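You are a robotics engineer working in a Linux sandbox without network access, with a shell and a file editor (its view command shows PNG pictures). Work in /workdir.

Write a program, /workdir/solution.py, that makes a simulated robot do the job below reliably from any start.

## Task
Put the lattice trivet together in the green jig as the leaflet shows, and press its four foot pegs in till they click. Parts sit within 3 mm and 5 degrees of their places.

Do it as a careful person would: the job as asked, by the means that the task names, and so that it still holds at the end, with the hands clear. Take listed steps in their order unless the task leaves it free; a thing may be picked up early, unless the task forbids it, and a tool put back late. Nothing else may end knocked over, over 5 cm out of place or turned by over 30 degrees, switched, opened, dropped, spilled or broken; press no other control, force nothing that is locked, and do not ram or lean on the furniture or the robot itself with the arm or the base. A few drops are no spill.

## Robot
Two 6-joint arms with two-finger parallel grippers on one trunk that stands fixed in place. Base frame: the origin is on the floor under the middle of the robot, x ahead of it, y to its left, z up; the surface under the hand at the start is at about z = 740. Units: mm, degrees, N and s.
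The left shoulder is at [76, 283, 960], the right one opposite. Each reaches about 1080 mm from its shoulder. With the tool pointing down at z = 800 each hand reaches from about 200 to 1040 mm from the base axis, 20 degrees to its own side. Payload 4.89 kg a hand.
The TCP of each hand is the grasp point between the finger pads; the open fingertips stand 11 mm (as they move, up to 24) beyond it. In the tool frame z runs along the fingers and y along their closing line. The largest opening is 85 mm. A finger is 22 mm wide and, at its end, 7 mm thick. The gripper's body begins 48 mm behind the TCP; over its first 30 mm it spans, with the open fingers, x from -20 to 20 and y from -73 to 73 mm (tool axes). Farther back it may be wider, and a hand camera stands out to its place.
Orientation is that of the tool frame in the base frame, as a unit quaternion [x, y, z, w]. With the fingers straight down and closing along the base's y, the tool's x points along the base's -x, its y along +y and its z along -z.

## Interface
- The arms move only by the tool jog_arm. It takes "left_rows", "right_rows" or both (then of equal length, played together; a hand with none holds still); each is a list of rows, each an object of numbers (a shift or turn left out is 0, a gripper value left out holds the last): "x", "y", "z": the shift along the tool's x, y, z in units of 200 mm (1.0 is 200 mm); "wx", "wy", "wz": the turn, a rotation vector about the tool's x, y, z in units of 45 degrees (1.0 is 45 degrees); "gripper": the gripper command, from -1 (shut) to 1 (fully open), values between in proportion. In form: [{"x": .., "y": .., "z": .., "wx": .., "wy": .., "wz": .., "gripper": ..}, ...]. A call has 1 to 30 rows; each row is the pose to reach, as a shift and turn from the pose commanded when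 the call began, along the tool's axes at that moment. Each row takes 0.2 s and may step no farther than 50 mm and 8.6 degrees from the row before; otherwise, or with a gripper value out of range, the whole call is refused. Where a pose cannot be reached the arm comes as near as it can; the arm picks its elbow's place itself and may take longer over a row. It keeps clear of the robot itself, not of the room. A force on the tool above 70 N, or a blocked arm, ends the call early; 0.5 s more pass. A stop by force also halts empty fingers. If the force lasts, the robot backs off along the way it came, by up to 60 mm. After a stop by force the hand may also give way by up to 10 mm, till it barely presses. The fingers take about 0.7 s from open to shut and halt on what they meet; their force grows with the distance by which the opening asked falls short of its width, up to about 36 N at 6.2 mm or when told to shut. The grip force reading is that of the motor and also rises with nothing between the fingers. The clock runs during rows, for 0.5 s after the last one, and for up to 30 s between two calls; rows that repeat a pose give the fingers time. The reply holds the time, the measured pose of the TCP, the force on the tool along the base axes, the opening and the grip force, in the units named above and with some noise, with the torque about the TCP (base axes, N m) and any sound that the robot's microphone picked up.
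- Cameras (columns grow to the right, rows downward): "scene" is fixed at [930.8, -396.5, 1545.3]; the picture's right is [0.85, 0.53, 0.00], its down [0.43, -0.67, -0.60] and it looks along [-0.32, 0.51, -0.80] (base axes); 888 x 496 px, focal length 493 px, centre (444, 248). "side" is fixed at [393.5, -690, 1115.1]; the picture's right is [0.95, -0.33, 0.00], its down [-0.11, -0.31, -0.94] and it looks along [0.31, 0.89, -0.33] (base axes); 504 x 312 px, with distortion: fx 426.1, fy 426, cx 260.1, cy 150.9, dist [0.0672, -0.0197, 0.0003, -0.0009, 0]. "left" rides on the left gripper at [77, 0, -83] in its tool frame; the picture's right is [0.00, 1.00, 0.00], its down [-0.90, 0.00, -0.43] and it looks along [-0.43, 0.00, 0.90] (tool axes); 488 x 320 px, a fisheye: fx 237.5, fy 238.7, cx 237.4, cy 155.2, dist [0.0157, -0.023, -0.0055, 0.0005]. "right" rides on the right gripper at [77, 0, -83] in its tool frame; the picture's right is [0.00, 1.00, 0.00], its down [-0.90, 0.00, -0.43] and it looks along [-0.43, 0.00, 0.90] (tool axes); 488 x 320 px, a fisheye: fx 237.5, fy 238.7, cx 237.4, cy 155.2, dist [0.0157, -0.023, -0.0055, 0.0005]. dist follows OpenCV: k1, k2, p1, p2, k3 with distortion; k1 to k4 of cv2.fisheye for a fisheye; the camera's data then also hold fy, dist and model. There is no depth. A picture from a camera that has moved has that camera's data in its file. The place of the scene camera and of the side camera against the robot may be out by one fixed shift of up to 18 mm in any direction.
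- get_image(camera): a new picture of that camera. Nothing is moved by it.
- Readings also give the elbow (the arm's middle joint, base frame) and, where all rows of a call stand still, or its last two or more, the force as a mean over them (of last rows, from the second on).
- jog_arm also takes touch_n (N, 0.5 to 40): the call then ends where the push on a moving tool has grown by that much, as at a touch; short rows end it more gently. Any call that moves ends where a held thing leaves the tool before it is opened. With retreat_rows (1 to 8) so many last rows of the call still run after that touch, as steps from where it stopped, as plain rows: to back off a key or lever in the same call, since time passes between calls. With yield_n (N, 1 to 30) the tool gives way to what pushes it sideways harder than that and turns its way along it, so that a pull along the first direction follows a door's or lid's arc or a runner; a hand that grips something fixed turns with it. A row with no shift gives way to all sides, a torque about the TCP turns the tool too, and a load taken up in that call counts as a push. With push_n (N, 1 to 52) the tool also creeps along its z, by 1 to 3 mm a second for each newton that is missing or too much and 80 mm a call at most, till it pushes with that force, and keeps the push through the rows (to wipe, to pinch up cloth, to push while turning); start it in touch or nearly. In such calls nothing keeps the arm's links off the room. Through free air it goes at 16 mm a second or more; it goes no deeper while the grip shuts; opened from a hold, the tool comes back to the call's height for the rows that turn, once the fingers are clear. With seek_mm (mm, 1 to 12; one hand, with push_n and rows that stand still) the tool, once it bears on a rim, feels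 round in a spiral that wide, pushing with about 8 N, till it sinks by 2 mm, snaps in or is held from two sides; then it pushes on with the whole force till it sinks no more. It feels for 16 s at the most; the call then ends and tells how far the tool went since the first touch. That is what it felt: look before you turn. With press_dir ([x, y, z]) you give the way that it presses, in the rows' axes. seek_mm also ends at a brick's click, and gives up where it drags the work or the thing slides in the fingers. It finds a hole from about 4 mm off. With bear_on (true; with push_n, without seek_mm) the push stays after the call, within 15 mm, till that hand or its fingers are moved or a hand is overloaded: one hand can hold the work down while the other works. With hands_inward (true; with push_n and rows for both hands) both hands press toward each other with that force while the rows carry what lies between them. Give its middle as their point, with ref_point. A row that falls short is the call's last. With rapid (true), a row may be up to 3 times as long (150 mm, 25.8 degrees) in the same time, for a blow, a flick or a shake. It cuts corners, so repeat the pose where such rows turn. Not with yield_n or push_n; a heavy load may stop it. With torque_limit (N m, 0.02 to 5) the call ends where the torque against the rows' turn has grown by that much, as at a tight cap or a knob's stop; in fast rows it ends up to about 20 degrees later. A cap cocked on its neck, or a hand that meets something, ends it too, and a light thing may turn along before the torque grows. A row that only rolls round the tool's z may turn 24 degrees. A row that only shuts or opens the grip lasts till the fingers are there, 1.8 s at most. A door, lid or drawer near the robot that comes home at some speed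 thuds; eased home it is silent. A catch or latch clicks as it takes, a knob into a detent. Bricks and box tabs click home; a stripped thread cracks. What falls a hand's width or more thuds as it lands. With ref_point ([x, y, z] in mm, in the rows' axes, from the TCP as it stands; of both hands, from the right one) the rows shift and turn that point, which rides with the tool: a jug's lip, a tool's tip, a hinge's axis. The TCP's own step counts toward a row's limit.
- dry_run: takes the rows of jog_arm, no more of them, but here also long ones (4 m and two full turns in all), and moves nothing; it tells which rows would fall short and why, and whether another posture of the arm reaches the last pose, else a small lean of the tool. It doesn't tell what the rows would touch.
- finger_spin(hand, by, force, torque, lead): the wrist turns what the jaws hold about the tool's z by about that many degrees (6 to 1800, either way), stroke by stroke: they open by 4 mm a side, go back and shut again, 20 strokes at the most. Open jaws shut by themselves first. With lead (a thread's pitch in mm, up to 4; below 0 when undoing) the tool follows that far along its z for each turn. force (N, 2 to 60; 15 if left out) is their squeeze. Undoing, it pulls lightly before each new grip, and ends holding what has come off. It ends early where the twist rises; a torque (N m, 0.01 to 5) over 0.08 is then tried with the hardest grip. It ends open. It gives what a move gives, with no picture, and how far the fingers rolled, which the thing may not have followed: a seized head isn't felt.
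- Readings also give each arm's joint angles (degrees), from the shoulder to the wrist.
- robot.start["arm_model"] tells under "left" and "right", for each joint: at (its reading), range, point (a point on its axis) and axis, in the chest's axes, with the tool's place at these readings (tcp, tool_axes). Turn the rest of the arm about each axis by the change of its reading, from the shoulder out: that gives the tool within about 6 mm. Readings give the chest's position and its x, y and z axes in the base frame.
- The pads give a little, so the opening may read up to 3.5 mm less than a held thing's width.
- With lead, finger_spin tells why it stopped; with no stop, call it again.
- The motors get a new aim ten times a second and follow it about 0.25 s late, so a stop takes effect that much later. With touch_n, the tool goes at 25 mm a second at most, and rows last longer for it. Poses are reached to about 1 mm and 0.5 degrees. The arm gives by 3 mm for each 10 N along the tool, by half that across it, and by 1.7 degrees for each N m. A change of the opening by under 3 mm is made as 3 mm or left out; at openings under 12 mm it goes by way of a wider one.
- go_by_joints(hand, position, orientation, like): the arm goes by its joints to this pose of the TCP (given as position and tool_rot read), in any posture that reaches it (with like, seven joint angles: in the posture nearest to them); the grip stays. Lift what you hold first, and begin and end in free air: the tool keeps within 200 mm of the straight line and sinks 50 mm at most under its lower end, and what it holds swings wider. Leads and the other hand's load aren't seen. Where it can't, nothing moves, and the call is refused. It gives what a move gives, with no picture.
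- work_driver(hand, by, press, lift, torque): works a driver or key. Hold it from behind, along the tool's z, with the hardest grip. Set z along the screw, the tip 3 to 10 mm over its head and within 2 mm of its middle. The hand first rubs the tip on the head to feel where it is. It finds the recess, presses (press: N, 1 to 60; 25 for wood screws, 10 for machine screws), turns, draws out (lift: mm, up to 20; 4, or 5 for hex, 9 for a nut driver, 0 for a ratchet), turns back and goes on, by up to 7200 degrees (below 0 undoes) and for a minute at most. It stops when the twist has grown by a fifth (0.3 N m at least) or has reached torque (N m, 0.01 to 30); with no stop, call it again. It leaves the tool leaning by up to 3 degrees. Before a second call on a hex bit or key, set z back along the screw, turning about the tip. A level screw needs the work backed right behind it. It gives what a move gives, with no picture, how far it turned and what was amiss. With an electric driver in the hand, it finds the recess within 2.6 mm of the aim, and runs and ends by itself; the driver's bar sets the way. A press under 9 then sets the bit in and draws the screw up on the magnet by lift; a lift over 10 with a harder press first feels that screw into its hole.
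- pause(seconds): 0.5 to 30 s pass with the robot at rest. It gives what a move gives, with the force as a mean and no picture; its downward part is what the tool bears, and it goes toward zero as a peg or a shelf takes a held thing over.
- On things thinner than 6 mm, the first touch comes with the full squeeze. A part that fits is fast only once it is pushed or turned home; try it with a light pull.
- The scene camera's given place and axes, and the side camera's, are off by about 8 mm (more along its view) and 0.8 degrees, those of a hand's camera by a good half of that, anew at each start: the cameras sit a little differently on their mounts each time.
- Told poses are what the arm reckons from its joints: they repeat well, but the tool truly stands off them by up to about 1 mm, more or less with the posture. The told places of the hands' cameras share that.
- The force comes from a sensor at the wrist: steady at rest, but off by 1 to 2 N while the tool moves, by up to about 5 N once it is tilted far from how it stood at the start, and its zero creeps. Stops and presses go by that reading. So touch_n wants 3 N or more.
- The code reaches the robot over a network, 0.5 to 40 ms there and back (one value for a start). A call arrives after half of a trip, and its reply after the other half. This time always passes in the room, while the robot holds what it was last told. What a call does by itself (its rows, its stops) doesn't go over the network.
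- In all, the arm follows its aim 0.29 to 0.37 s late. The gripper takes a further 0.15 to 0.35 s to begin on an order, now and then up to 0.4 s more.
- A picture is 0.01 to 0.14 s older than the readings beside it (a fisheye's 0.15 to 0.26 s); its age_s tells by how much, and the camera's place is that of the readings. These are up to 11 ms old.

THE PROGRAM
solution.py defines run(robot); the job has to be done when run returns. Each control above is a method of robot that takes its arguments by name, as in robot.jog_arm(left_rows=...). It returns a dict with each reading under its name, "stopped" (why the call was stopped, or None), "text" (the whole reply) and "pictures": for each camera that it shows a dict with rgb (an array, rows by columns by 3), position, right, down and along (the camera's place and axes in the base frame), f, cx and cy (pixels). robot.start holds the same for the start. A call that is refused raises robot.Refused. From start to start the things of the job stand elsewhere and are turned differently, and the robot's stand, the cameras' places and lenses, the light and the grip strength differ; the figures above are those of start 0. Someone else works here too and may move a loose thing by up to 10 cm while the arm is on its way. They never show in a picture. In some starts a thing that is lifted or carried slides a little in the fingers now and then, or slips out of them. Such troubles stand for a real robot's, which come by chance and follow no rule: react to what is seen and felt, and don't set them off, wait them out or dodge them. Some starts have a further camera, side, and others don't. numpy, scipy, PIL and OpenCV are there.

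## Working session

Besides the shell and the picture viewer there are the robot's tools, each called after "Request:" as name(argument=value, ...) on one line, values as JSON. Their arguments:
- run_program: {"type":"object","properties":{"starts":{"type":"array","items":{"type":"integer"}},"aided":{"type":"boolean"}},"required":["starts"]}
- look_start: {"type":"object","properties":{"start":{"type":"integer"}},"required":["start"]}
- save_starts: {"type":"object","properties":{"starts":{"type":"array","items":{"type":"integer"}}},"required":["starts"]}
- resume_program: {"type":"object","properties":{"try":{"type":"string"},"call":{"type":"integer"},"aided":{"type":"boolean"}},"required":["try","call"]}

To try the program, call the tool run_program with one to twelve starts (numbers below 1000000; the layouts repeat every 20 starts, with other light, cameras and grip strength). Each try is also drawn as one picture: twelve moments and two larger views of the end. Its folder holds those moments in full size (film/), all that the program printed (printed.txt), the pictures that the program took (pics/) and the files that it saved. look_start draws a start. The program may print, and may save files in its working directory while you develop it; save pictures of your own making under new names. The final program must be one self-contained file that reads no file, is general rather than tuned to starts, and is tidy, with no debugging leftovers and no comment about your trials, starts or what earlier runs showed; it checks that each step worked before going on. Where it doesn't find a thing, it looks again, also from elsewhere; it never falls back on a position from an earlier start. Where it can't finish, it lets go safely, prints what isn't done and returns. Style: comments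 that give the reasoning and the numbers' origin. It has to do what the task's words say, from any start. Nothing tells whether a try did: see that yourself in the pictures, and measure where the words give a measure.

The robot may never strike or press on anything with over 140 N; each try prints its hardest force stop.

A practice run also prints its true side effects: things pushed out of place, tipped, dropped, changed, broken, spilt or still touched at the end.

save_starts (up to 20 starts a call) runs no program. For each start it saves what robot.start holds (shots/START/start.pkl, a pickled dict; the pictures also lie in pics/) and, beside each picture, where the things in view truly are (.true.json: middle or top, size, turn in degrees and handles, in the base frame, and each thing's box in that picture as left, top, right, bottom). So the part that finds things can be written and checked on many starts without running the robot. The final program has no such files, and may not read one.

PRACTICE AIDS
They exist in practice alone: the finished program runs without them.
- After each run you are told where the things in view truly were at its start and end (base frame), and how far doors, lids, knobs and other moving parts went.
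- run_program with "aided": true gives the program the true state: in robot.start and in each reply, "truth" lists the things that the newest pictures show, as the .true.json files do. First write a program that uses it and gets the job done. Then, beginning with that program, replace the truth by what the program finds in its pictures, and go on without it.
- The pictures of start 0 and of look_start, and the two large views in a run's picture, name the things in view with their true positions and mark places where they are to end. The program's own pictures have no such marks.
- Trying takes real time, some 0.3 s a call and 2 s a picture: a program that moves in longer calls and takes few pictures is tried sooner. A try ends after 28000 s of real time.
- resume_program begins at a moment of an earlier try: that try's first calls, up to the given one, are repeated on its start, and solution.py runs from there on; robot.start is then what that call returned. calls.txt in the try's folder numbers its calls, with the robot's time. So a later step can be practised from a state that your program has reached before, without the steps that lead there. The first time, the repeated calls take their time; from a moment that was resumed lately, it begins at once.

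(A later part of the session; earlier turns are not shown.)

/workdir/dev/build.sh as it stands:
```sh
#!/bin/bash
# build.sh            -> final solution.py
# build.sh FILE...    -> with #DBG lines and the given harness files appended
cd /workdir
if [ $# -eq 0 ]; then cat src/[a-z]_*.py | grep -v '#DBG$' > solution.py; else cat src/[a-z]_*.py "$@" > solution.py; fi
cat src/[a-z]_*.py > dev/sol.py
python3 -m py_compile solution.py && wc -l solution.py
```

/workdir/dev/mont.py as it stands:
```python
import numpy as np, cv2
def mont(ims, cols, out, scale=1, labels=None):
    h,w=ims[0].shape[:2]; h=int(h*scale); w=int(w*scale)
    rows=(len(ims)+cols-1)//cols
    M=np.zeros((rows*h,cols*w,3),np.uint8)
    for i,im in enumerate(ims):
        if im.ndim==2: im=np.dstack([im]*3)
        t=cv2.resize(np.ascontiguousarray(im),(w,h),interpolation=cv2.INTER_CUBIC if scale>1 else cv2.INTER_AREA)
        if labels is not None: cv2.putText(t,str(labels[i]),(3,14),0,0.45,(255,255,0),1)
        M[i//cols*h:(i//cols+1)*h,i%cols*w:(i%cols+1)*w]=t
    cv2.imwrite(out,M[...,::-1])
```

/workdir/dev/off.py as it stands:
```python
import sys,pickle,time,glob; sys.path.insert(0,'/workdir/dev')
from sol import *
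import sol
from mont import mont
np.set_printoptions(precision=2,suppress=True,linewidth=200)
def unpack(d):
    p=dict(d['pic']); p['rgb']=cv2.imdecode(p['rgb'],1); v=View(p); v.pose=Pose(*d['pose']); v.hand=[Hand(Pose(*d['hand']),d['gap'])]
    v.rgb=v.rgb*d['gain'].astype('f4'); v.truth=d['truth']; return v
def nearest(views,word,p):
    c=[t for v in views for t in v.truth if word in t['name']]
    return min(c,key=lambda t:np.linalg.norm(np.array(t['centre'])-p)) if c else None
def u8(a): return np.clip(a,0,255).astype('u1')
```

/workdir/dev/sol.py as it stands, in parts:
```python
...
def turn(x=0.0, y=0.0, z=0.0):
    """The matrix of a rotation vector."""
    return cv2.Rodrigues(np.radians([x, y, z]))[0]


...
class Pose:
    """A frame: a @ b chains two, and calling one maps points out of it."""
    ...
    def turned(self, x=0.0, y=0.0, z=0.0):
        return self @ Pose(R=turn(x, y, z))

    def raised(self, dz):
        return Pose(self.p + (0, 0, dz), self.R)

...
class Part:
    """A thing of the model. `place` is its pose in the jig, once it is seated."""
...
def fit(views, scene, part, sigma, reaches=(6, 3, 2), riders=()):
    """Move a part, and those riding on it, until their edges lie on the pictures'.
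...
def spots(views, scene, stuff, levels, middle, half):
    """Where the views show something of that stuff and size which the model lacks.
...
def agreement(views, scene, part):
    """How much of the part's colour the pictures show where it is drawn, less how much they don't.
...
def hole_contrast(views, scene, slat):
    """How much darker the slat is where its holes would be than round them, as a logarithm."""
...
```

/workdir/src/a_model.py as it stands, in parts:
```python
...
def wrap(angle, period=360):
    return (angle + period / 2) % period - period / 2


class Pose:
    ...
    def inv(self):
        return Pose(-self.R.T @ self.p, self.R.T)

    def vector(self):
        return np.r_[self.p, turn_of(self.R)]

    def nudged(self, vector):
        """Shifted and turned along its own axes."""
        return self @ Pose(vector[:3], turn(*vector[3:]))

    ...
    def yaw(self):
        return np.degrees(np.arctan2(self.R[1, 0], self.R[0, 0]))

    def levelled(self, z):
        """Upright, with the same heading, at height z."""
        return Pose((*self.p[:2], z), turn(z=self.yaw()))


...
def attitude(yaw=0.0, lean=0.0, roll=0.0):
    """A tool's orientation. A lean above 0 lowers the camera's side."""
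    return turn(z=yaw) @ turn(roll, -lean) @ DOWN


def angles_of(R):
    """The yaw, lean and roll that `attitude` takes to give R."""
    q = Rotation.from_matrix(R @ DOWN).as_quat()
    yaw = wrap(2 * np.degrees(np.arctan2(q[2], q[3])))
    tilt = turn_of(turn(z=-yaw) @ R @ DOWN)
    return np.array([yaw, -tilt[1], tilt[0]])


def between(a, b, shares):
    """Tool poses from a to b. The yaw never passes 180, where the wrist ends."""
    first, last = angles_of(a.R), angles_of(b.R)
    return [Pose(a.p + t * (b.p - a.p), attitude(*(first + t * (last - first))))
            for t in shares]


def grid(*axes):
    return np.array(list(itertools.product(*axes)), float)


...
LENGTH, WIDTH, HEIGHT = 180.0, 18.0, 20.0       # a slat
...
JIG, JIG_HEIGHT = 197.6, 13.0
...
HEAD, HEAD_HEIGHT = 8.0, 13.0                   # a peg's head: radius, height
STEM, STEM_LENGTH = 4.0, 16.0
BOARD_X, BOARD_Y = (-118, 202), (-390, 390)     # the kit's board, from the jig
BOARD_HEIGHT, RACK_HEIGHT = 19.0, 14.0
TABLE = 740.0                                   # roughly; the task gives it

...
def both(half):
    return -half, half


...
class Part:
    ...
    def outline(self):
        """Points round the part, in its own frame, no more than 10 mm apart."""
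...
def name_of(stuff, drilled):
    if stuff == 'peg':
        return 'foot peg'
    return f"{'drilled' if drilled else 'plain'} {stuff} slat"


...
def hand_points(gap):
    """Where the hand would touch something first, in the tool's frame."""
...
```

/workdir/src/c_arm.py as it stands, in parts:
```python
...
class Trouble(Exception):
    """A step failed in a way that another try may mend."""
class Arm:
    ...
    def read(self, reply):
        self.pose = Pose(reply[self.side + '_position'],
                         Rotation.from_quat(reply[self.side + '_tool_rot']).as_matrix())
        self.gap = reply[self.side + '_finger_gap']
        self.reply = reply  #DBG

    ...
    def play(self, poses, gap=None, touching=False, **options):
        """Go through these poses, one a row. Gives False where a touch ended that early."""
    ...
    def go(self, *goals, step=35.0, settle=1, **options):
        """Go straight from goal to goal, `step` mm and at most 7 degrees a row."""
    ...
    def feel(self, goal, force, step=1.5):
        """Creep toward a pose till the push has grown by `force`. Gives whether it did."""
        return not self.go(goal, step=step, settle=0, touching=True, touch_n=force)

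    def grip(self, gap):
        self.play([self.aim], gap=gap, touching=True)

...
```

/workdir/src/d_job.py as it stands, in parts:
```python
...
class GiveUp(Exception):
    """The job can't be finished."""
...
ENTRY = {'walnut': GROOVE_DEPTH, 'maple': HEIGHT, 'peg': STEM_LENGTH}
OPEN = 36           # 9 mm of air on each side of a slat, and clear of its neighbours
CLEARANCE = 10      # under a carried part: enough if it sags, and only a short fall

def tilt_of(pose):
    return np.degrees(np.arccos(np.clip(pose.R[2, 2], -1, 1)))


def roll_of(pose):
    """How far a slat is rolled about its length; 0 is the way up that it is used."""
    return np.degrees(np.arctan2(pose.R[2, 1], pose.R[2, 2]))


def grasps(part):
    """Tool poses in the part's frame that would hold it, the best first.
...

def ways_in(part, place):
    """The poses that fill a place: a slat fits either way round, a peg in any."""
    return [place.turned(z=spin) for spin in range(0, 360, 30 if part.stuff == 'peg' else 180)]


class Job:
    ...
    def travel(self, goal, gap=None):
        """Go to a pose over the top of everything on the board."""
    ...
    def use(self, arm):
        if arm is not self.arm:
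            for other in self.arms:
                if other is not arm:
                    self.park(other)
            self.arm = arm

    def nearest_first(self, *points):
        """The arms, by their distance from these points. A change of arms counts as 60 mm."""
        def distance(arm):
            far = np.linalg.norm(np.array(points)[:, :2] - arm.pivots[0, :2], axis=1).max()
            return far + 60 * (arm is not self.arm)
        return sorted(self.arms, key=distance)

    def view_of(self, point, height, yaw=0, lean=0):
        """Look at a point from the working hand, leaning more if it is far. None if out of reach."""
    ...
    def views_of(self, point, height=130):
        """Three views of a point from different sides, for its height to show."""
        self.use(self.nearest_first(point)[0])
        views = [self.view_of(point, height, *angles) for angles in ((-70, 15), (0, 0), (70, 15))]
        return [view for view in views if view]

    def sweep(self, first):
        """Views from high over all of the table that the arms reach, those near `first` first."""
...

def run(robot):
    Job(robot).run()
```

View /workdir/start0/pics/000_scene.png

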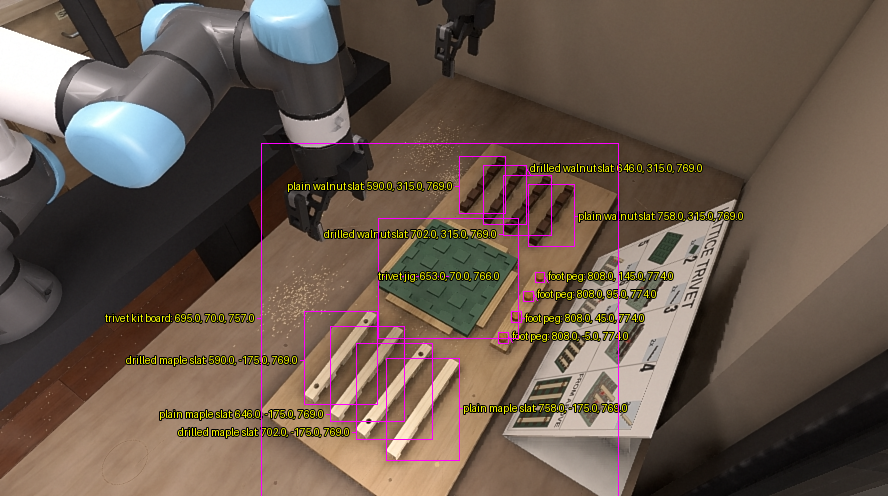

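```bash
cd /workdir; cat > dev/t9.py <<'EOF'
from off import *
for f in sorted(glob.glob('/workdir/runs/008*/stock.pkl')):
  for d in pickle.load(open(f,'rb')):
    jig=Part('jig',Pose(d['jig'][:3],turn(z=d['jig'][5]))); V=[unpack(v) for v in d['views']]; z=jig.pose.p[2]-13
    stuff='walnut' if d['side']>0 else 'maple'
    S=[p for sc,p in spots(V,[jig],stuff,[z+20],jig.pose((42,d['side']*190,0))[:2],(200,260)) if sc>.45]
    parts=[Part(stuff,p.raised(-10)) for p in S]; print(f[-17:-10],stuff)
    for p in parts:
        tr=nearest(V,stuff,p.pose.p); p0=p.pose; out=''
        for roll in (0,180,90,-90):
            t=time.time(); p.pose=p0.turned(x=roll); s=fit(V,[jig]+parts,p,(5,5,5,10,3,3),(6,3,2)); a=agreement(V,[jig]+parts,p); dt=time.time()-t
            if roll==0: best=p.pose; out+='z %.1f roll %.1f hole %.2f %.1fs|'%(p.pose.p[2]-z-10,roll_of(p.pose),hole_contrast(V,[jig]+parts,p),dt)
            out+=' %.2f %4d %.2f |'%(s,*a)
        p.pose=best
        print('  ',tr['name'][:5],'%3d'%np.linalg.norm(p.pose.p-tr['centre']),out)
EOF
cd dev; time python3 t9.py
```

```text
start28 walnut
   drill   0 z -0.3 roll -0.2 hole 0.17 0.1s| 0.97  716 0.53 | 0.65  676 0.54 | 0.46  368 0.27 | 0.65  563 0.44 |
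   plain   0 z 0.0 roll -0.6 hole 0.00 0.1s| 0.92 2713 0.76 | 0.66 2322 0.66 | 0.51 1937 0.54 | 0.64 2447 0.68 |
   drill   0 z 0.1 roll -0.7 hole 0.45 0.1s| 0.73 2324 0.67 | 0.47 2052 0.58 | 0.56 2013 0.60 | 0.47 1643 0.49 |
   plain   0 z -0.5 roll 0.7 hole -0.01 0.0s| 0.89  466 0.43 | 0.82  385 0.35 | 0.63  187 0.18 | 0.69  301 0.31 |
start28 maple
   plain   1 z 0.0 roll 2.3 hole -0.00 0.1s| 0.85 2425 0.80 | 0.50 2004 0.63 | 0.53 1686 0.60 | 0.54 1995 0.73 |
   drill   1 z -0.8 roll 0.8 hole 0.46 0.0s| 1.00  989 0.92 | 0.77  992 0.92 | 0.51  524 0.44 | 0.72  739 0.62 |
   plain   1 z -0.1 roll -1.8 hole 0.00 0.1s| 0.77  849 0.74 | 0.62  568 0.39 | 0.52  362 0.30 | 0.62  653 0.51 |
   drill   1 z -0.1 roll 1.7 hole 0.72 0.1s| 0.88 2412 0.81 | 0.57 2139 0.73 | 0.66 1970 0.73 | 0.62 1916 0.72 |
start30 maple
   plain   0 z -0.3 roll -1.4 hole 0.00 0.1s| 0.85  984 0.85 | 0.52  664 0.41 | 0.51  470 0.38 | 0.62  802 0.61 |
   drill   1 z -0.7 roll 1.2 hole 0.50 0.0s| 1.00  985 0.92 | 0.78  984 0.92 | 0.50  500 0.42 | 0.52  739 0.62 |
   drill   0 z -0.4 roll 2.1 hole 0.78 0.1s| 0.87 2490 0.85 | 0.58 2211 0.76 | 0.64 2048 0.77 | 0.62 1984 0.76 |
   plain   1 z -0.0 roll 3.0 hole 0.00 0.1s| 0.83 2332 0.77 | 0.52 1917 0.61 | 0.50 1501 0.51 | 0.57 1928 0.71 |
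start30 walnut
   drill   3 z -2.9 roll 3.7 hole 0.27 0.1s| 0.74  905 0.43 | 0.44  831 0.41 | 0.50  539 0.27 | 0.63  698 0.39 |
   plain   1 z -0.3 roll -0.3 hole -0.00 0.1s| 0.93 2690 0.75 | 0.69 2293 0.65 | 0.44 1925 0.52 | 0.60 2408 0.66 |
   drill   0 z -0.2 roll -1.0 hole 0.34 0.1s| 0.73 2407 0.69 | 0.50 2154 0.60 | 0.58 2049 0.61 | 0.45 1689 0.51 |
   plain   1 z -0.9 roll -0.1 hole -0.00 0.0s| 0.95  488 0.44 | 0.86  451 0.42 | 0.31  275 0.26 | 0.76  183 0.17 |
start32 walnut
   drill   1 z -1.0 roll -0.2 hole 0.16 0.1s| 0.94  730 0.51 | 0.69  696 0.58 | 0.49  424 0.31 | 0.64  554 0.42 |
   plain   1 z 0.0 roll -0.4 hole 0.00 0.1s| 0.93 2691 0.75 | 0.69 2295 0.65 | 0.43 1904 0.52 | 0.64 2390 0.66 |
   drill   1 z 0.1 roll -0.9 hole 0.38 0.1s| 0.77 2362 0.68 | 0.49 2068 0.58 | 0.54 2035 0.61 | 0.45 1584 0.48 |
   plain   1 z -0.8 roll -0.5 hole -0.01 0.0s| 0.90  424 0.39 | 0.83  390 0.37 | 0.34  200 0.18 | 0.64  245 0.24 |
start32 maple
   plain   1 z -0.7 roll 1.2 hole -0.00 0.1s| 0.74 2478 0.84 | 0.52 1880 0.59 | 0.55 1449 0.49 | 0.52 1879 0.63 |
   drill   0 z -0.8 roll 1.3 hole 0.44 0.0s| 1.00  994 0.93 | 0.77  990 0.92 | 0.50  585 0.50 | 0.68  771 0.65 |
   plain   2 z 0.2 roll 9.2 hole 0.00 0.1s| 0.95  828 0.71 | 0.65  716 0.54 | 0.49  404 0.34 | 0.61  705 0.57 |
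   drill   0 z -0.7 roll 1.1 hole 0.78 0.1s| 0.87 2003 0.70 | 0.58 1759 0.63 | 0.62 1572 0.62 | 0.61 1527 0.59 |
   plain 197 z -6.1 roll -5.5 hole 0.00 0.1s| 0.17  742 0.42 | 0.33  650 0.38 | 0.27  442 0.28 | 0.12  637 0.46 |
start33 walnut
   drill   0 z -0.1 roll -0.8 hole 0.20 0.1s| 0.96  766 0.53 | 0.60  695 0.56 | 0.53  473 0.36 | 0.66  606 0.45 |
   plain   0 z 0.6 roll -1.0 hole -0.02 0.1s| 0.90 2741 0.76 | 0.67 2310 0.65 | 0.46 1967 0.54 | 0.61 2459 0.68 |
   drill   0 z 0.4 roll -2.0 hole 0.45 0.1s| 0.74 2387 0.70 | 0.50 1991 0.56 | 0.58 1976 0.59 | 0.47 1550 0.47 |
   plain   0 z -0.4 roll -0.1 hole -0.01 0.0s| 0.99  501 0.45 | 0.84  468 0.44 | 0.63  246 0.23 | 0.49  302 0.30 |
start33 maple
   plain   2 z -0.1 roll -0.3 hole 0.00 0.1s| 0.72  967 0.88 | 0.56  663 0.45 | 0.50  471 0.39 | 0.60  767 0.62 |
   drill   2 z -0.9 roll 1.1 hole 0.40 0.0s| 1.00 1003 0.93 | 0.77  988 0.93 | 0.51  686 0.61 | 0.54  824 0.75 |
   plain   1 z -0.3 roll -0.7 hole -0.00 0.1s| 0.71 2387 0.84 | 0.42 1812 0.56 | 0.48 1807 0.70 | 0.48 1840 0.64 |
   drill   0 z 0.1 roll 1.1 hole 0.65 0.1s| 0.76 2099 0.76 | 0.51 1830 0.67 | 0.53 1642 0.66 | 0.52 1598 0.64 |
start35 walnut
   drill   0 z -0.7 roll -0.3 hole 0.12 0.1s| 0.93  776 0.48 | 0.65  704 0.53 | 0.46  436 0.27 | 0.68  583 0.42 |
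   plain   0 z -0.2 roll 0.2 hole -0.00 0.1s| 0.94 2747 0.77 | 0.68 2343 0.67 | 0.49 1966 0.54 | 0.64 2451 0.68 |
   drill   0 z -0.2 roll -0.8 hole 0.37 0.1s| 0.74 2432 0.70 | 0.50 2063 0.58 | 0.61 2056 0.61 | 0.47 1702 0.51 |
   plain   0 z -0.8 roll 1.1 hole -0.01 0.0s| 0.88  583 0.53 | 0.79  525 0.48 | 0.47  316 0.31 | 0.61  372 0.36 |
start35 maple
   plain   1 z -0.1 roll 3.6 hole 0.00 0.1s| 0.86 2370 0.78 | 0.53 1981 0.63 | 0.54 1691 0.62 | 0.53 1956 0.73 |
   plain   2 z 0.4 roll 9.4 hole 0.00 0.1s| 0.90  701 0.53 | 0.55  533 0.35 | 0.51  315 0.25 | 0.63  668 0.51 |
   drill   1 z -0.7 roll 0.3 hole 0.61 0.0s| 1.00  963 0.89 | 0.77  961 0.90 | 0.50  455 0.37 | 0.52  700 0.58 |
   drill   1 z -0.5 roll 1.1 hole 0.98 0.1s| 0.88 2271 0.78 | 0.59 1995 0.69 | 0.64 1764 0.67 | 0.61 1725 0.66 |
real	0m16.680s
user	0m16.698s
sys	0m0.124s
```

```bash
cd /workdir; python3 - <<'EOF'
s=open('src/d_job.py').read()
a=s.index('def run(robot):')
s=s[:a].rstrip('\n')+'\n'
s+='''
    def check_jig(self, views):
        """Fit the jig, with what is seated in it. It shifts in its battens, and the board is loose."""
        jig, seated = self.jig, self.seated()
        level = jig.pose.levelled(self.arm.level)
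        for sigma, reaches in (((3, 3, 1, 0.3, 0.3, 1), (4, 2)), ((20, 20, 1, 0.3, 0.3, 5), (16, 8, 4, 2))):
            self.move_jig(level)
            support = fit(views, self.scene(), jig, sigma, reaches, riders=seated)
            print('      jig', (level.inv() @ jig.pose).vector(), '%.2f' % support)  #DBG
            if support > 0.45:
                return
        self.move_jig(level)
        raise Trouble('the jig is not where it was')

    def move_jig(self, pose):
        self.jig.pose = pose
        for part in self.seated():
            part.pose = pose @ part.place

    # ---- finding the parts

    def board(self):
        return self.arm.level - JIG_HEIGHT

    def identify(self, views, stuff, top, jumbled=False):
        """The part whose top is seen about there, or None. A jumbled one may lie any way."""
        part = Part(stuff, top)
        if stuff == 'peg':
            guesses = [top.raised(-HEAD_HEIGHT / 2)]
            if jumbled:
                guesses += [top.raised(-HEAD_HEIGHT / 2).turned(x=180)] + [
                    top.raised(-HEAD).turned(z=heading).turned(x=tilt)
                    for tilt in (90, 45, 120) for heading in range(0, 360, 30)]
            sigma = 5, 5, 5, 15, 15, 0
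        else:
            rolls = (0, 45, -45, 90, -90, 135, -135, 180) if jumbled else (0, 90, -90, 180)
            guesses = [top.raised(-HEIGHT / 2).turned(y=pitch).turned(x=roll)
                       for pitch in ((0, 8, -8) if jumbled else (0,)) for roll in rolls]
            sigma = 8, 6, 6, 15, 5, 4
        score = fit_best(views, self.scene(), part, guesses, sigma, (10, 5, 2) if jumbled else (6, 3, 2))
        print('    identify', stuff, '%.2f' % score, self.say(part, views))  #DBG
        if score < 0.4:
            return None
        if stuff != 'peg':
            part.drilled = hole_contrast(views, self.scene(), part) > DRILLED
        return part

    def take_stock(self):
        """Find the parts on the working arm's half of the board."""
        side = np.sign(self.arm.pivots[0, 1])
        views = [self.view_of(self.jig.pose((x, side * y, 0)), 150)
                 for x, y in ((-40, 245), (90, 260), (130, 90))]
        views = [view for view in views if view]
        middle = self.jig.pose((np.mean(BOARD_X), side * BOARD_Y[1] / 2, 0))[:2]
        for stuff, height in (('walnut', HEIGHT), ('maple', HEIGHT), ('peg', RACKED + HEAD_HEIGHT / 2)):
            for score, top in spots(views, self.scene(), stuff, [self.board() + height], middle, (260, 260)):
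                x, y, _ = self.jig.pose.inv()(top.p)
                if score > 0.4 and BOARD_X[0] < x < BOARD_X[1] and side * y > 0:
                    part = self.identify(views, stuff, top)
                    if part:
                        self.add(part)

    def add(self, part):
        """Put a loose part into the model, flat on the board or in the rack if it nearly is."""
        self.parts.append(part)
        x, y, z = self.jig.pose.inv()(part.pose.p) + (0, 0, JIG_HEIGHT)
        rest = RACKED if part.stuff == 'peg' else HEIGHT / 2
        if tilt_of(part.pose) < 12 and abs(z - rest) < 3.5 and max(abs(x), abs(y)) > JIG / 2:
            if part.stuff == 'peg':
                top = Pose((*part.pose.p[:2], self.board() + RACK_HEIGHT), self.jig.pose.R)
                self.racks.append(Part('rack', top))
            if part.stuff == 'peg' or abs(part.pose.R[2, 0]) < 0.03:
                part.pose = part.pose.levelled(self.board() + rest)

    def search(self, stuff, near):
        """Find a part that the model lacks: round `near` first, then all over the table."""
        levels = self.board() + np.arange(-5, 60, 9)

        def candidates(views, point, half):
            return [top for score, top in spots(views, self.scene(), stuff, levels, point[:2], (half, half))
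                    if score > 0.25][:3]

        later = (top.p for point, view in self.sweep(near) for top in candidates([view], point, 250))
        for point in itertools.chain([near], later):
            views = self.views_of(point)
            for top in candidates(views, point, 200) if views else ():
                if np.linalg.norm(top.p[:2] - point[:2]) > 40:
                    views = self.views_of(top.p) or views
                part = self.identify(views, stuff, top, jumbled=True)
                if part:
                    self.add(part)
                    return part
        raise GiveUp(f'a {stuff} part was not found')

    def choose(self, stuff, drilled, place):
        """The nearest loose part of the right kind."""
        goal = self.jig.pose(place.p)
        while True:
            loose = [part for part in self.parts
                     if (part.stuff, part.drilled, part.place) == (stuff, drilled, None)]
            if loose:
                return min(loose, key=lambda part: np.linalg.norm(part.pose.p - goal))
            if sum(part.stuff == stuff for part in self.parts) >= 4:
                raise GiveUp(f'there is no {name_of(stuff, drilled)} left')
            self.search(stuff, goal)

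    # ---- planning

    def way_in(self, arm, part, held, place, floor):
        """The pose in which a part so held can fill its place, or None."""
        ways = [self.jig.pose @ way for way in ways_in(part, place)]
        tools = [way @ held.inv() for way in ways]
        # A peg only has to be well started; the fingertips press it the rest of the way.
        short = STEM_LENGTH - 6 if part.stuff == 'peg' else -1
        options = []
        for way, tool in zip(ways, tools):
            clearance = min(floor.clearance(tool(hand_points(gap))) for gap in (WIDTH, RELEASED))
            if clearance > -short:
                options.append((abs(angles_of(tool.R)[0]) / 30 - min(clearance, 0), way, tool))
        for _, way, tool in sorted(options, key=lambda option: option[0]):
            if arm.reaches(tool) and arm.reaches(tool.raised(50)):
                return way
        return None

    def plan(self, part, place):
        """An arm and a grasp that bring the part to its place, or else somewhere better."""
        floor = self.floor(without=part, margin=1)
        arms = self.nearest_first(part.pose.p, self.jig.pose(place.p))
        free = []
        for grasp in grasps(part):
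            tool = part.pose @ grasp
            if min(floor.clearance(tool(hand_points(gap))) for gap in (WIDTH, OPEN)) > 1.5:
                free.append((grasp, tool))
        for direct in (True, False):
            for (grasp, tool), arm in itertools.product(free, arms):
                if arm.reaches(tool) and arm.reaches(tool.raised(60)):
                    held = in_jaws(grasp.inv(), part.stuff)
                    if (self.way_in(arm, part, held, place, floor) if direct
                            else self.rest_for(arm, part, held, floor)):
                        return arm, grasp
        raise GiveUp(f'a {part.name} lies where no hand can take it')

    # ---- handling a part

    def pick(self, part, place):
        """Look at the part from just before the grasp, take it, and lift it clear."""
        for _ in range(3):
            arm, grasp = self.plan(part, place)
            self.use(arm)
            self.travel((part.pose @ grasp).nudged((0, 0, -35, 0, 0, 0)), gap=OPEN)
            views, before = [self.look()], part.pose
            # One view says little of height and tilt, so those stay as they are.
            upright = Part(part.stuff, before, part.drilled)
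            sigma = (6, 6, 0.5, 0.3, 0.3, 0) if part.stuff == 'peg' else (6, 6, 0.5, 0.3, 0.3, 3)
            support = fit(views, self.scene(), part, sigma, (10, 4, 2))
            print('    pick', arm.side, angles_of((part.pose @ grasp).R), grasp.p, 'moved', (before.inv() @ part.pose).vector(), '%.2f %.2f' % (support, agreement(views, self.scene(), part)[1]), 'hole %.2f' % hole_contrast(views, self.scene(), part), self.say(part, views))  #DBG
            if support < 0.4:
                raise Trouble(f'the {part.name} is not where it was')
            part.pose = part.pose.raised(before.p[2] - part.pose.p[2])
            if np.linalg.norm(part.pose.p - before.p) < 6:
                break
        tool = part.pose @ grasp
        arm.go(tool.nudged((0, 0, -24, 0, 0, 0)), step=8)
        if arm.feel(tool, 8, step=4):
            raise Trouble(f'the fingers met something beside the {part.name}')
        arm.grip(0)
        if not 12 < arm.gap < 28:
            raise Trouble(f'the fingers missed the {part.name}')
        arm.load, arm.held = part, in_jaws(arm.pose.inv() @ part.pose, part.stuff)
        print('    grip %.1f' % arm.gap, arm.held.p)  #DBG

    def carry(self, goal):
        """Bring the load to a tool pose, low over the model, so that a slip is a short fall.

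        Of several curves the one is taken that passes over the least.
        """
        arm, part = self.arm, self.arm.load
        floor = self.floor(without=part, margin=4)
        load, hand = arm.held(part.outline()), hand_points(WIDTH)
        start, shares = arm.aim, np.linspace(0, 1, 61)[:, None]
        turns = between(start, goal, np.minimum(shares[:, 0] / 0.7, 1))
        routes = []
        for bend in grid(*[np.arange(-160, 161, 80)] * 2, [0]):
            line = start.p + shares * (goal.p - start.p) + 2 * shares * (1 - shares) * bend
            line[:, 2] = 0
            under = np.array([-floor.clearance(load @ pose.R.T + p) for pose, p in zip(turns, line)])
            beside = np.array([-floor.clearance(hand @ pose.R.T + p) for pose, p in zip(turns, line)])
            line[:, 2] = np.maximum(under, beside) + CLEARANCE
            steps = np.linalg.norm(np.diff(line[:, :2], axis=0), axis=1)
            routes.append((steps @ (line[1:, 2] - min(start.p[2], goal.p[2]) + 10).clip(10) ** 2, line))
        for _, line in sorted(routes, key=lambda route: route[0]):
            # Rise early and sink late: 1 mm for each mm of the way.
            apart = np.linalg.norm(line[:, None, :2] - line[:, :2], axis=2)
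            line[:, 2] = (line[:, 2] - (apart - 8).clip(0)).max(1)
            path = [Pose(p, pose.R) for pose, p in zip(turns, line)]
            if all(arm.reaches(pose) for pose in path[::10]):
                break
        else:
            raise Trouble(f'there is no way to carry the {part.name}')
        rows = [path[0]]
        for pose, following in zip(path, path[1:]):
            step = (rows[-1].inv() @ following).vector()
            if np.linalg.norm(step[:3]) > 20 or np.linalg.norm(step[3:]) > 6:
                rows.append(pose)
        arm.go(rows[0], step=8, settle=0)
        arm.go(*rows[1:], goal, settle=2)

    def check_load(self, view):
        """Measure how the part sits in the fingers: it may have slid along them or swung."""
        arm, part = self.arm, self.arm.load
        grasped = arm.pose @ arm.held
        score = fit_held(view, self.scene(), part, arm.pose, arm.held)
        slid = (grasped.inv() @ part.pose).vector()
        print('      load', slid, '%.2f' % score, self.say(part, [view]))  #DBG
        if score < 0.35:
            raise Trouble(f'the {part.name} does not sit in the fingers as it should')
        arm.held = arm.pose.inv() @ part.pose

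    def sight(self, place):
        """Where the held part has to go, by a picture that shows both it and its place."""
        part, view = self.arm.load, self.look()
        self.check_jig([view])
        self.check_load(view)
        goal = self.jig.pose @ place
        # What is seated has 0.5 mm of play, so go by the parts that this one has to fit.
        if part.stuff == 'walnut':
            return place
        mates = self.seated('walnut') if part.stuff == 'maple' else [
            min(self.seated('maple'), key=lambda mate: np.linalg.norm(mate.pose.p - goal.p))]
        shifts = []
        for mate in mates:
            fit([view], self.scene(), mate, (0.5, 0.5, 0.1, 0.1, 0.1, 0.2), (3, 2))
            mate.place = self.jig.pose.inv() @ mate.pose
            square = mate.nominal
            shifts.append((mate.place @ square.inv())(place.p) - place.p)
        shift = (np.max(shifts, axis=0) + np.min(shifts, axis=0)) / 2 * (1, 1, 0)
        print('      mates', *[s[:2] for s in shifts])  #DBG
        return Pose(place.p + shift, place.R)

    def seat(self, part, place):
        """Lower the held part into its place. Where it stops on a rim, feel round, then look again."""
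        arm, entry = self.arm, ENTRY[part.stuff]
        floor = self.floor(without=part, margin=1)

        def tool_for(place):
            way = self.way_in(arm, part, arm.held, place, floor)
            if way is None:
                raise Trouble(f'the {part.name} has slid in the fingers')
            return way @ arm.held.inv()

        tool = tool_for(self.sight(place))
        for attempt in range(4):
            arm.go(tool.raised(entry + 4), step=5, settle=2)
            tool = tool_for(self.sight(place))
            # The hand itself may land first, and a peg stops 4.5 mm up, on its catch.
            deep = max(-floor.clearance(tool(hand_points(WIDTH))), 6 * (part.stuff == 'peg')) + 2
            arm.go(tool.raised(entry + 2), step=3)
            arm.feel(tool.raised(-3), 6)
            t1 = arm.pose.p[2] - tool.p[2]  #DBG
            arm.bear(6)
            left = arm.pose.p[2] - tool.p[2]
            print('    touch', attempt, '%.1f %.1f' % (t1, left), 'of %.1f' % deep, (arm.pose.p - tool.p)[:2], arm.heard)  #DBG
            for _ in range(2):
                if left > deep:
                    arm.bear(5, wiggle=2.5)
                    left = arm.pose.p[2] - tool.p[2]
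                    print('    wiggle %.1f' % left, (arm.pose.p - tool.p)[:2], arm.heard)  #DBG
            if left < deep:
                part.pose = arm.pose @ arm.held
                return
            arm.go(arm.aim.raised(entry + 4 - left), step=5, settle=0)
        raise Trouble(f'the {part.name} does not go in')

    def release(self):
        """Ease off, open, and draw back along the fingers."""
        arm = self.arm
        arm.go(Pose((*arm.aim.p[:2], arm.pose.p[2] + 0.5), arm.aim.R), touching=True)
        arm.load = None
        arm.grip(max(RELEASED, arm.gap + 8))
        arm.go(arm.aim.nudged((0, 0, -15, 0, 0, 0)), arm.aim.nudged((0, 0, -15, 0, 0, 0)).raised(20), step=10, settle=2)

    def press(self, point, heading, force):
        """Press on a point with the shut fingertips. Gives how far above it they stop."""
        arm = self.arm
        options = [attitude(wrap(heading, 180), lean) for lean in (0, 10, 20)]
        for R in options:
            tips = hand_points(0) @ R.T
            lowest = tips[tips[:, 2] < tips[:, 2].min() + 1].mean(0)
            tool = Pose(point - lowest, R)
            if arm.reaches(tool):
                break
        arm.go(tool.raised(max(arm.aim.p[2] - tool.p[2], 25)), tool.raised(14), gap=0, step=20, settle=2)
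        arm.feel(tool.raised(-4), 6, step=2.5)
        arm.bear(force)
        left, heard = arm.pose.p[2] - tool.p[2], arm.heard
        print('    press %.1f' % left, heard)  #DBG
        arm.go(tool.raised(25), step=10, settle=0)
        return left

    def finish(self, part, place):
        """Press a part home and check that it is."""
        if part.stuff == 'peg':
            lefts = [self.press((self.jig.pose @ place)((0, 0, HEAD_HEIGHT / 2)), 0, 28)]
        else:
            pose = self.jig.pose @ place
            lefts = [self.press(pose((x, 0, HEIGHT / 2)), pose.yaw(), 8) for x in both(80)]
        if max(lefts) > 2.5:
            raise Trouble(f'the {part.name} stands {max(lefts):.0f} mm proud')
        part.place = part.nominal = place
        part.pose = self.jig.pose @ place

    def install(self, stuff, drilled, place):
        part = self.choose(stuff, drilled, place)
        print('==', part.name, place.p[:2], 'time', self.arm.reply['time'])  #DBG
        for _ in range(8):
            try:
                self.pick(part, place)
                arm = self.arm
                way = self.way_in(arm, part, arm.held, place, self.floor(without=part, margin=1))
                self.carry((way @ arm.held.inv()).raised(ENTRY[stuff] + CLEARANCE))
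                self.seat(part, place)
                self.release()
                v = [self.look()]; self.check_jig(v); part.pose = self.jig.pose @ place; s = fit(v, self.scene(), part, (2, 2, 3, 2, 2, 1 * (stuff != 'peg')), (6, 3, 2)); print('    after', ((self.jig.pose @ place).inv() @ part.pose).vector(), '%.2f' % s, self.say(part, v))  #DBG
                self.finish(part, place)
                return
            except Trouble as trouble:
                print(f'{trouble}; trying again')
                raise GiveUp('todo')
        raise GiveUp(f'the {part.name} did not go in')


def run(robot):
    Job(robot).run()
'''
s=s.replace('''CLEARANCE = 10 ''','''RELEASED = 28       # enough to let go of a part between its neighbours
DRILLED = 0.07      # hole contrast: a plain slat shows none, a drilled one 0.12 and more
CLEARANCE = 10 ''')
s=s.replace('''def ways_in(''','''def in_jaws(held, stuff):
    """How a part that lay at `held` in the tool's frame sits once the jaws have centred it."""
    if stuff == 'peg':
        axis = held.R[:, 2]
        swing = np.cross(axis, (0, 1, 0)) * -np.degrees(np.arcsin(axis[1]))
    else:
        faces = np.c_[held.R[:, 1:], -held.R[:, 1:]]
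        swing = np.degrees(np.cross(faces[:, faces[1].argmax()], (0, 1, 0)))
    return Pose(held.p * (1, 0, 1), turn(*swing) @ held.R)


def fit_best(views, scene, part, guesses, sigma, reaches):
    """Fit a part from each guess and keep the best. Gives its score, from 0 to 1."""
    results = []
    for part.pose in guesses:
        support = fit(views, scene, part, sigma, reaches)
        area, share = agreement(views, scene, part)
        results.append((support * np.sqrt(max(area, 0)), support * (share > 0.25), part.pose))
    _, score, part.pose = max(results, key=lambda result: result[0])
    return score


def fit_held(view, scene, part, tool, held):
    grasped = tool @ held
    peg = part.stuff == 'peg'
    part.pose = grasped
    support = fit([view], scene, part, (3, 3, 2, 3, 3, 0) if peg else (5, 1, 2, 0.5, 3, 0.5), (8, 4, 2))
    print('      free', (grasped.inv() @ part.pose).vector(), '%.2f' % support)  #DBG
    slid = (grasped.inv() @ part.pose).vector()
    if abs(slid[2]) < 1.5 and np.abs(slid[3:5]).max() < (4 if peg else 1.5):
        part.pose = grasped.nudged(slid * (1, 1, 0, 0, 0, 1))
        support = fit([view], scene, part, (1, 1, 0, 0, 0, 0) if peg else (2, 1, 0, 0.3, 0, 0.5), (3, 2))
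    return support


def ways_in(''')
s=s.replace("BOARD_HEIGHT, RACK_HEIGHT = 19.0, 14.0","")
open('src/d_job.py','w').write(s)
s=open('src/a_model.py').read()
s=s.replace("TABLE = 740.0 ","RACKED = 23.0                                   # a racked peg's head over the board\nTABLE = 740.0 ")
open('src/a_model.py','w').write(s)
s=open('src/c_arm.py').read()
s=s.replace('''    def grip(self, gap):''','''    def bear(self, force, wiggle=0):
        """Press straight down, at rest or going round a spiral that wide and back."""
        rows = [self.aim] * 3
        if wiggle:
            radii = wiggle * np.interp(np.arange(28), (0, 14, 20, 27), (0.3, 1, 1, 0))
            rows = [Pose(self.aim.p + turn(z=50 * i)[:, 0] * r, self.aim.R) for i, r in enumerate(radii)] + rows[:2]
        self.play(rows, push_n=force, press_dir=(-self.aim.R[2]).tolist())

    def grip(self, gap):''')
open('src/c_arm.py','w').write(s)
EOF
cat > dev/dbg.py <<'EOF'


import pickle, builtins
np.set_printoptions(precision=1, suppress=True, linewidth=200)
def pack(v):
    p = dict(v.picture); p['rgb'] = cv2.imencode('.png', np.asarray(p['rgb'], np.uint8))[1]
    return dict(pic=p, pose=(v.pose.p, v.pose.R), hand=(v.hand[0].pose.p, v.hand[0].pose.R), gap=v.gap, truth=v.truth, gain=v.rgb.mean((0, 1)) / np.asarray(v.picture['rgb']).mean((0, 1)))
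def say(self, part, views):
    c = [t for v in views for t in (v.truth or []) if part.stuff in t['name']]
    me = part.pose.p - (part.pose.R[:, 2] * 8 if part.stuff == 'peg' else 0)
    out = '@%s tilt %.0f' % (np.round(self.jig.pose.inv()(me)), tilt_of(part.pose))
    if c:
        t = min(c, key=lambda t: np.linalg.norm(t['centre'] - me))
        out += ' err %s tt %s' % (me - t['centre'], t.get('tilt'))
    return out
Job.say = say
LOG = open('log.txt', 'w'); VIEWS = []
def print(*a):
    builtins.print(*a, file=LOG, flush=True)
    if not str(a[0]).startswith((' ', '==', 'calib')): builtins.print(*a)
_look = Job.look
def look(self):
    v = _look(self); a = self.arm
    VIEWS.append(dict(view=pack(v), side=a.side, level=getattr(a, 'level', None), load=self.parts.index(a.load) if a.load else None, held=a.load and (a.held.p, a.held.R),
                      scene=[(p.stuff, p.drilled, p.pose.p, p.pose.R, p.place and (p.place.p, p.place.R)) for p in self.scene()]))
    print('        [view %d]' % (len(VIEWS) - 1))
    return v
Job.look = look
_run = run
def run(robot):
    try: _run(robot)
    except GiveUp as e: print('gave up', e)
    finally: pickle.dump(VIEWS, open('views.pkl', 'wb'))
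EOF
dev/build.sh dev/dbg.py
```

```text
1343 solution.py
```

Request:
run_program(starts=[21,22], aided=true)

```text
start 21: the program ran to its end; ended at 344 s after 180 calls; force stops 0; side effects: tv high1 is still touched; picture: runs/009_start21/film.png
truly, at the start (base frame, mm): drilled walnut slat middle [646.0, 265.0, 769.0], turned -88.0 degrees; drilled maple slat middle [702.0, -225.0, 769.0], turned -92.0 degrees; plain walnut slat middle [590.0, 265.0, 769.0], turned -89.0 degrees; plain maple slat middle [758.0, -225.0, 769.0], turned -91.0 degrees; plain walnut slat middle [758.0, 265.0, 769.0], turned -91.0 degrees; plain maple slat middle [646.0, -225.0, 769.0], turned -89.0 degrees; drilled walnut slat middle [702.0, 265.0, 769.0], turned -92.0 degrees; drilled maple slat middle [590.0, -225.0, 769.0], turned -88.0 degrees; foot peg middle [808.0, 95.0, 774.0], turned -90.0 degrees; foot peg middle [808.0, 45.0, 774.0], turned -90.0 degrees; foot peg middle [808.0, -5.0, 774.0], turned -90.0 degrees; foot peg middle [808.0, -55.0, 774.0], turned -90.0 degrees; trivet jig middle [653.0, 20.0, 766.0], turned -90.0 degrees; trivet kit board middle [695.0, 20.0, 757.0], turned -90.0 degrees
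truly, at the end (base frame, mm): drilled walnut slat middle [584.0, 20.0, 777.0], turned -90.0 degrees; drilled maple slat middle [702.0, -225.0, 769.0], turned -92.0 degrees; plain walnut slat middle [630.0, 19.0, 777.0], turned 90.0 degrees; plain maple slat middle [654.0, -3.0, 802.0], turned 180.0 degrees; plain walnut slat middle [676.0, 20.0, 777.0], turned -90.0 degrees; plain maple slat middle [653.0, 43.0, 777.0], turned 0.0 degrees; drilled walnut slat middle [722.0, 20.0, 777.0], turned -90.0 degrees; drilled maple slat middle [590.0, -225.0, 769.0], turned -88.0 degrees; foot peg middle [808.0, 95.0, 774.0], turned -90.0 degrees; foot peg middle [808.0, 45.0, 774.0], turned -90.0 degrees; foot peg middle [808.0, -5.0, 774.0], turned -90.0 degrees; foot peg middle [808.0, -55.0, 774.0], turned -90.0 degrees; trivet jig middle [653.0, 20.0, 766.0], turned -90.0 degrees; trivet kit board middle [695.0, 20.0, 757.0], turned -90.0 degrees; trivet leaflet middle [978.0, 12.0, 873.0], turned -92.0 degrees
the plain maple slat has slid in the fingers; trying again
gave up todo

start 22: the program ran to its end; ended at 178 s after 92 calls; force stops 0; side effects: none; picture: runs/009_start22/film.png
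truly, at the start (base frame, mm): drilled walnut slat middle [646.0, 315.0, 769.0], turned -88.0 degrees; drilled maple slat middle [702.0, -175.0, 769.0], turned -92.0 degrees; plain walnut slat middle [590.0, 315.0, 769.0], turned -89.0 degrees; plain maple slat middle [758.0, -175.0, 769.0], turned -91.0 degrees; plain walnut slat middle [758.0, 315.0, 769.0], turned -91.0 degrees; plain maple slat middle [646.0, -175.0, 769.0], turned -89.0 degrees; drilled walnut slat middle [702.0, 315.0, 769.0], turned -92.0 degrees; drilled maple slat middle [590.0, -175.0, 769.0], turned -88.0 degrees; foot peg middle [808.0, 145.0, 774.0], turned -90.0 degrees; foot peg middle [808.0, 95.0, 774.0], turned -90.0 degrees; foot peg middle [808.0, 45.0, 774.0], turned -90.0 degrees; foot peg middle [808.0, -5.0, 774.0], turned -90.0 degrees; trivet jig middle [653.0, 70.0, 766.0], turned -90.0 degrees; trivet kit board middle [695.0, 70.0, 757.0], turned -90.0 degrees
truly, at the end (base frame, mm): drilled walnut slat middle [585.0, 69.0, 777.0], turned 90.0 degrees; drilled maple slat middle [702.0, -175.0, 769.0], turned -92.0 degrees; plain walnut slat middle [657.0, 286.0, 769.0], turned -92.0 degrees; plain maple slat middle [758.0, -175.0, 769.0], turned -91.0 degrees; plain walnut slat middle [758.0, 315.0, 769.0], turned -91.0 degrees; plain maple slat middle [646.0, -175.0, 769.0], turned -89.0 degrees; drilled walnut slat middle [723.0, 69.0, 777.0], turned -90.0 degrees; drilled maple slat middle [590.0, -175.0, 769.0], turned -88.0 degrees; foot peg middle [808.0, 145.0, 774.0], turned -90.0 degrees; foot peg middle [808.0, 95.0, 774.0], turned -90.0 degrees; foot peg middle [808.0, 45.0, 774.0], turned -90.0 degrees; foot peg middle [808.0, -5.0, 774.0], turned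 -90.0 degrees; trivet jig middle [653.0, 70.0, 766.0], turned -90.0 degrees; trivet kit board middle [695.0, 70.0, 757.0], turned -90.0 degrees; oak drawer pull middle [405.0, -640.0, 754.0], turned 87.0 degrees; walnut candle block middle [485.0, -650.0, 754.0], turned 98.0 degrees
the plain walnut slat is not where it was; trying again
gave up todo
```

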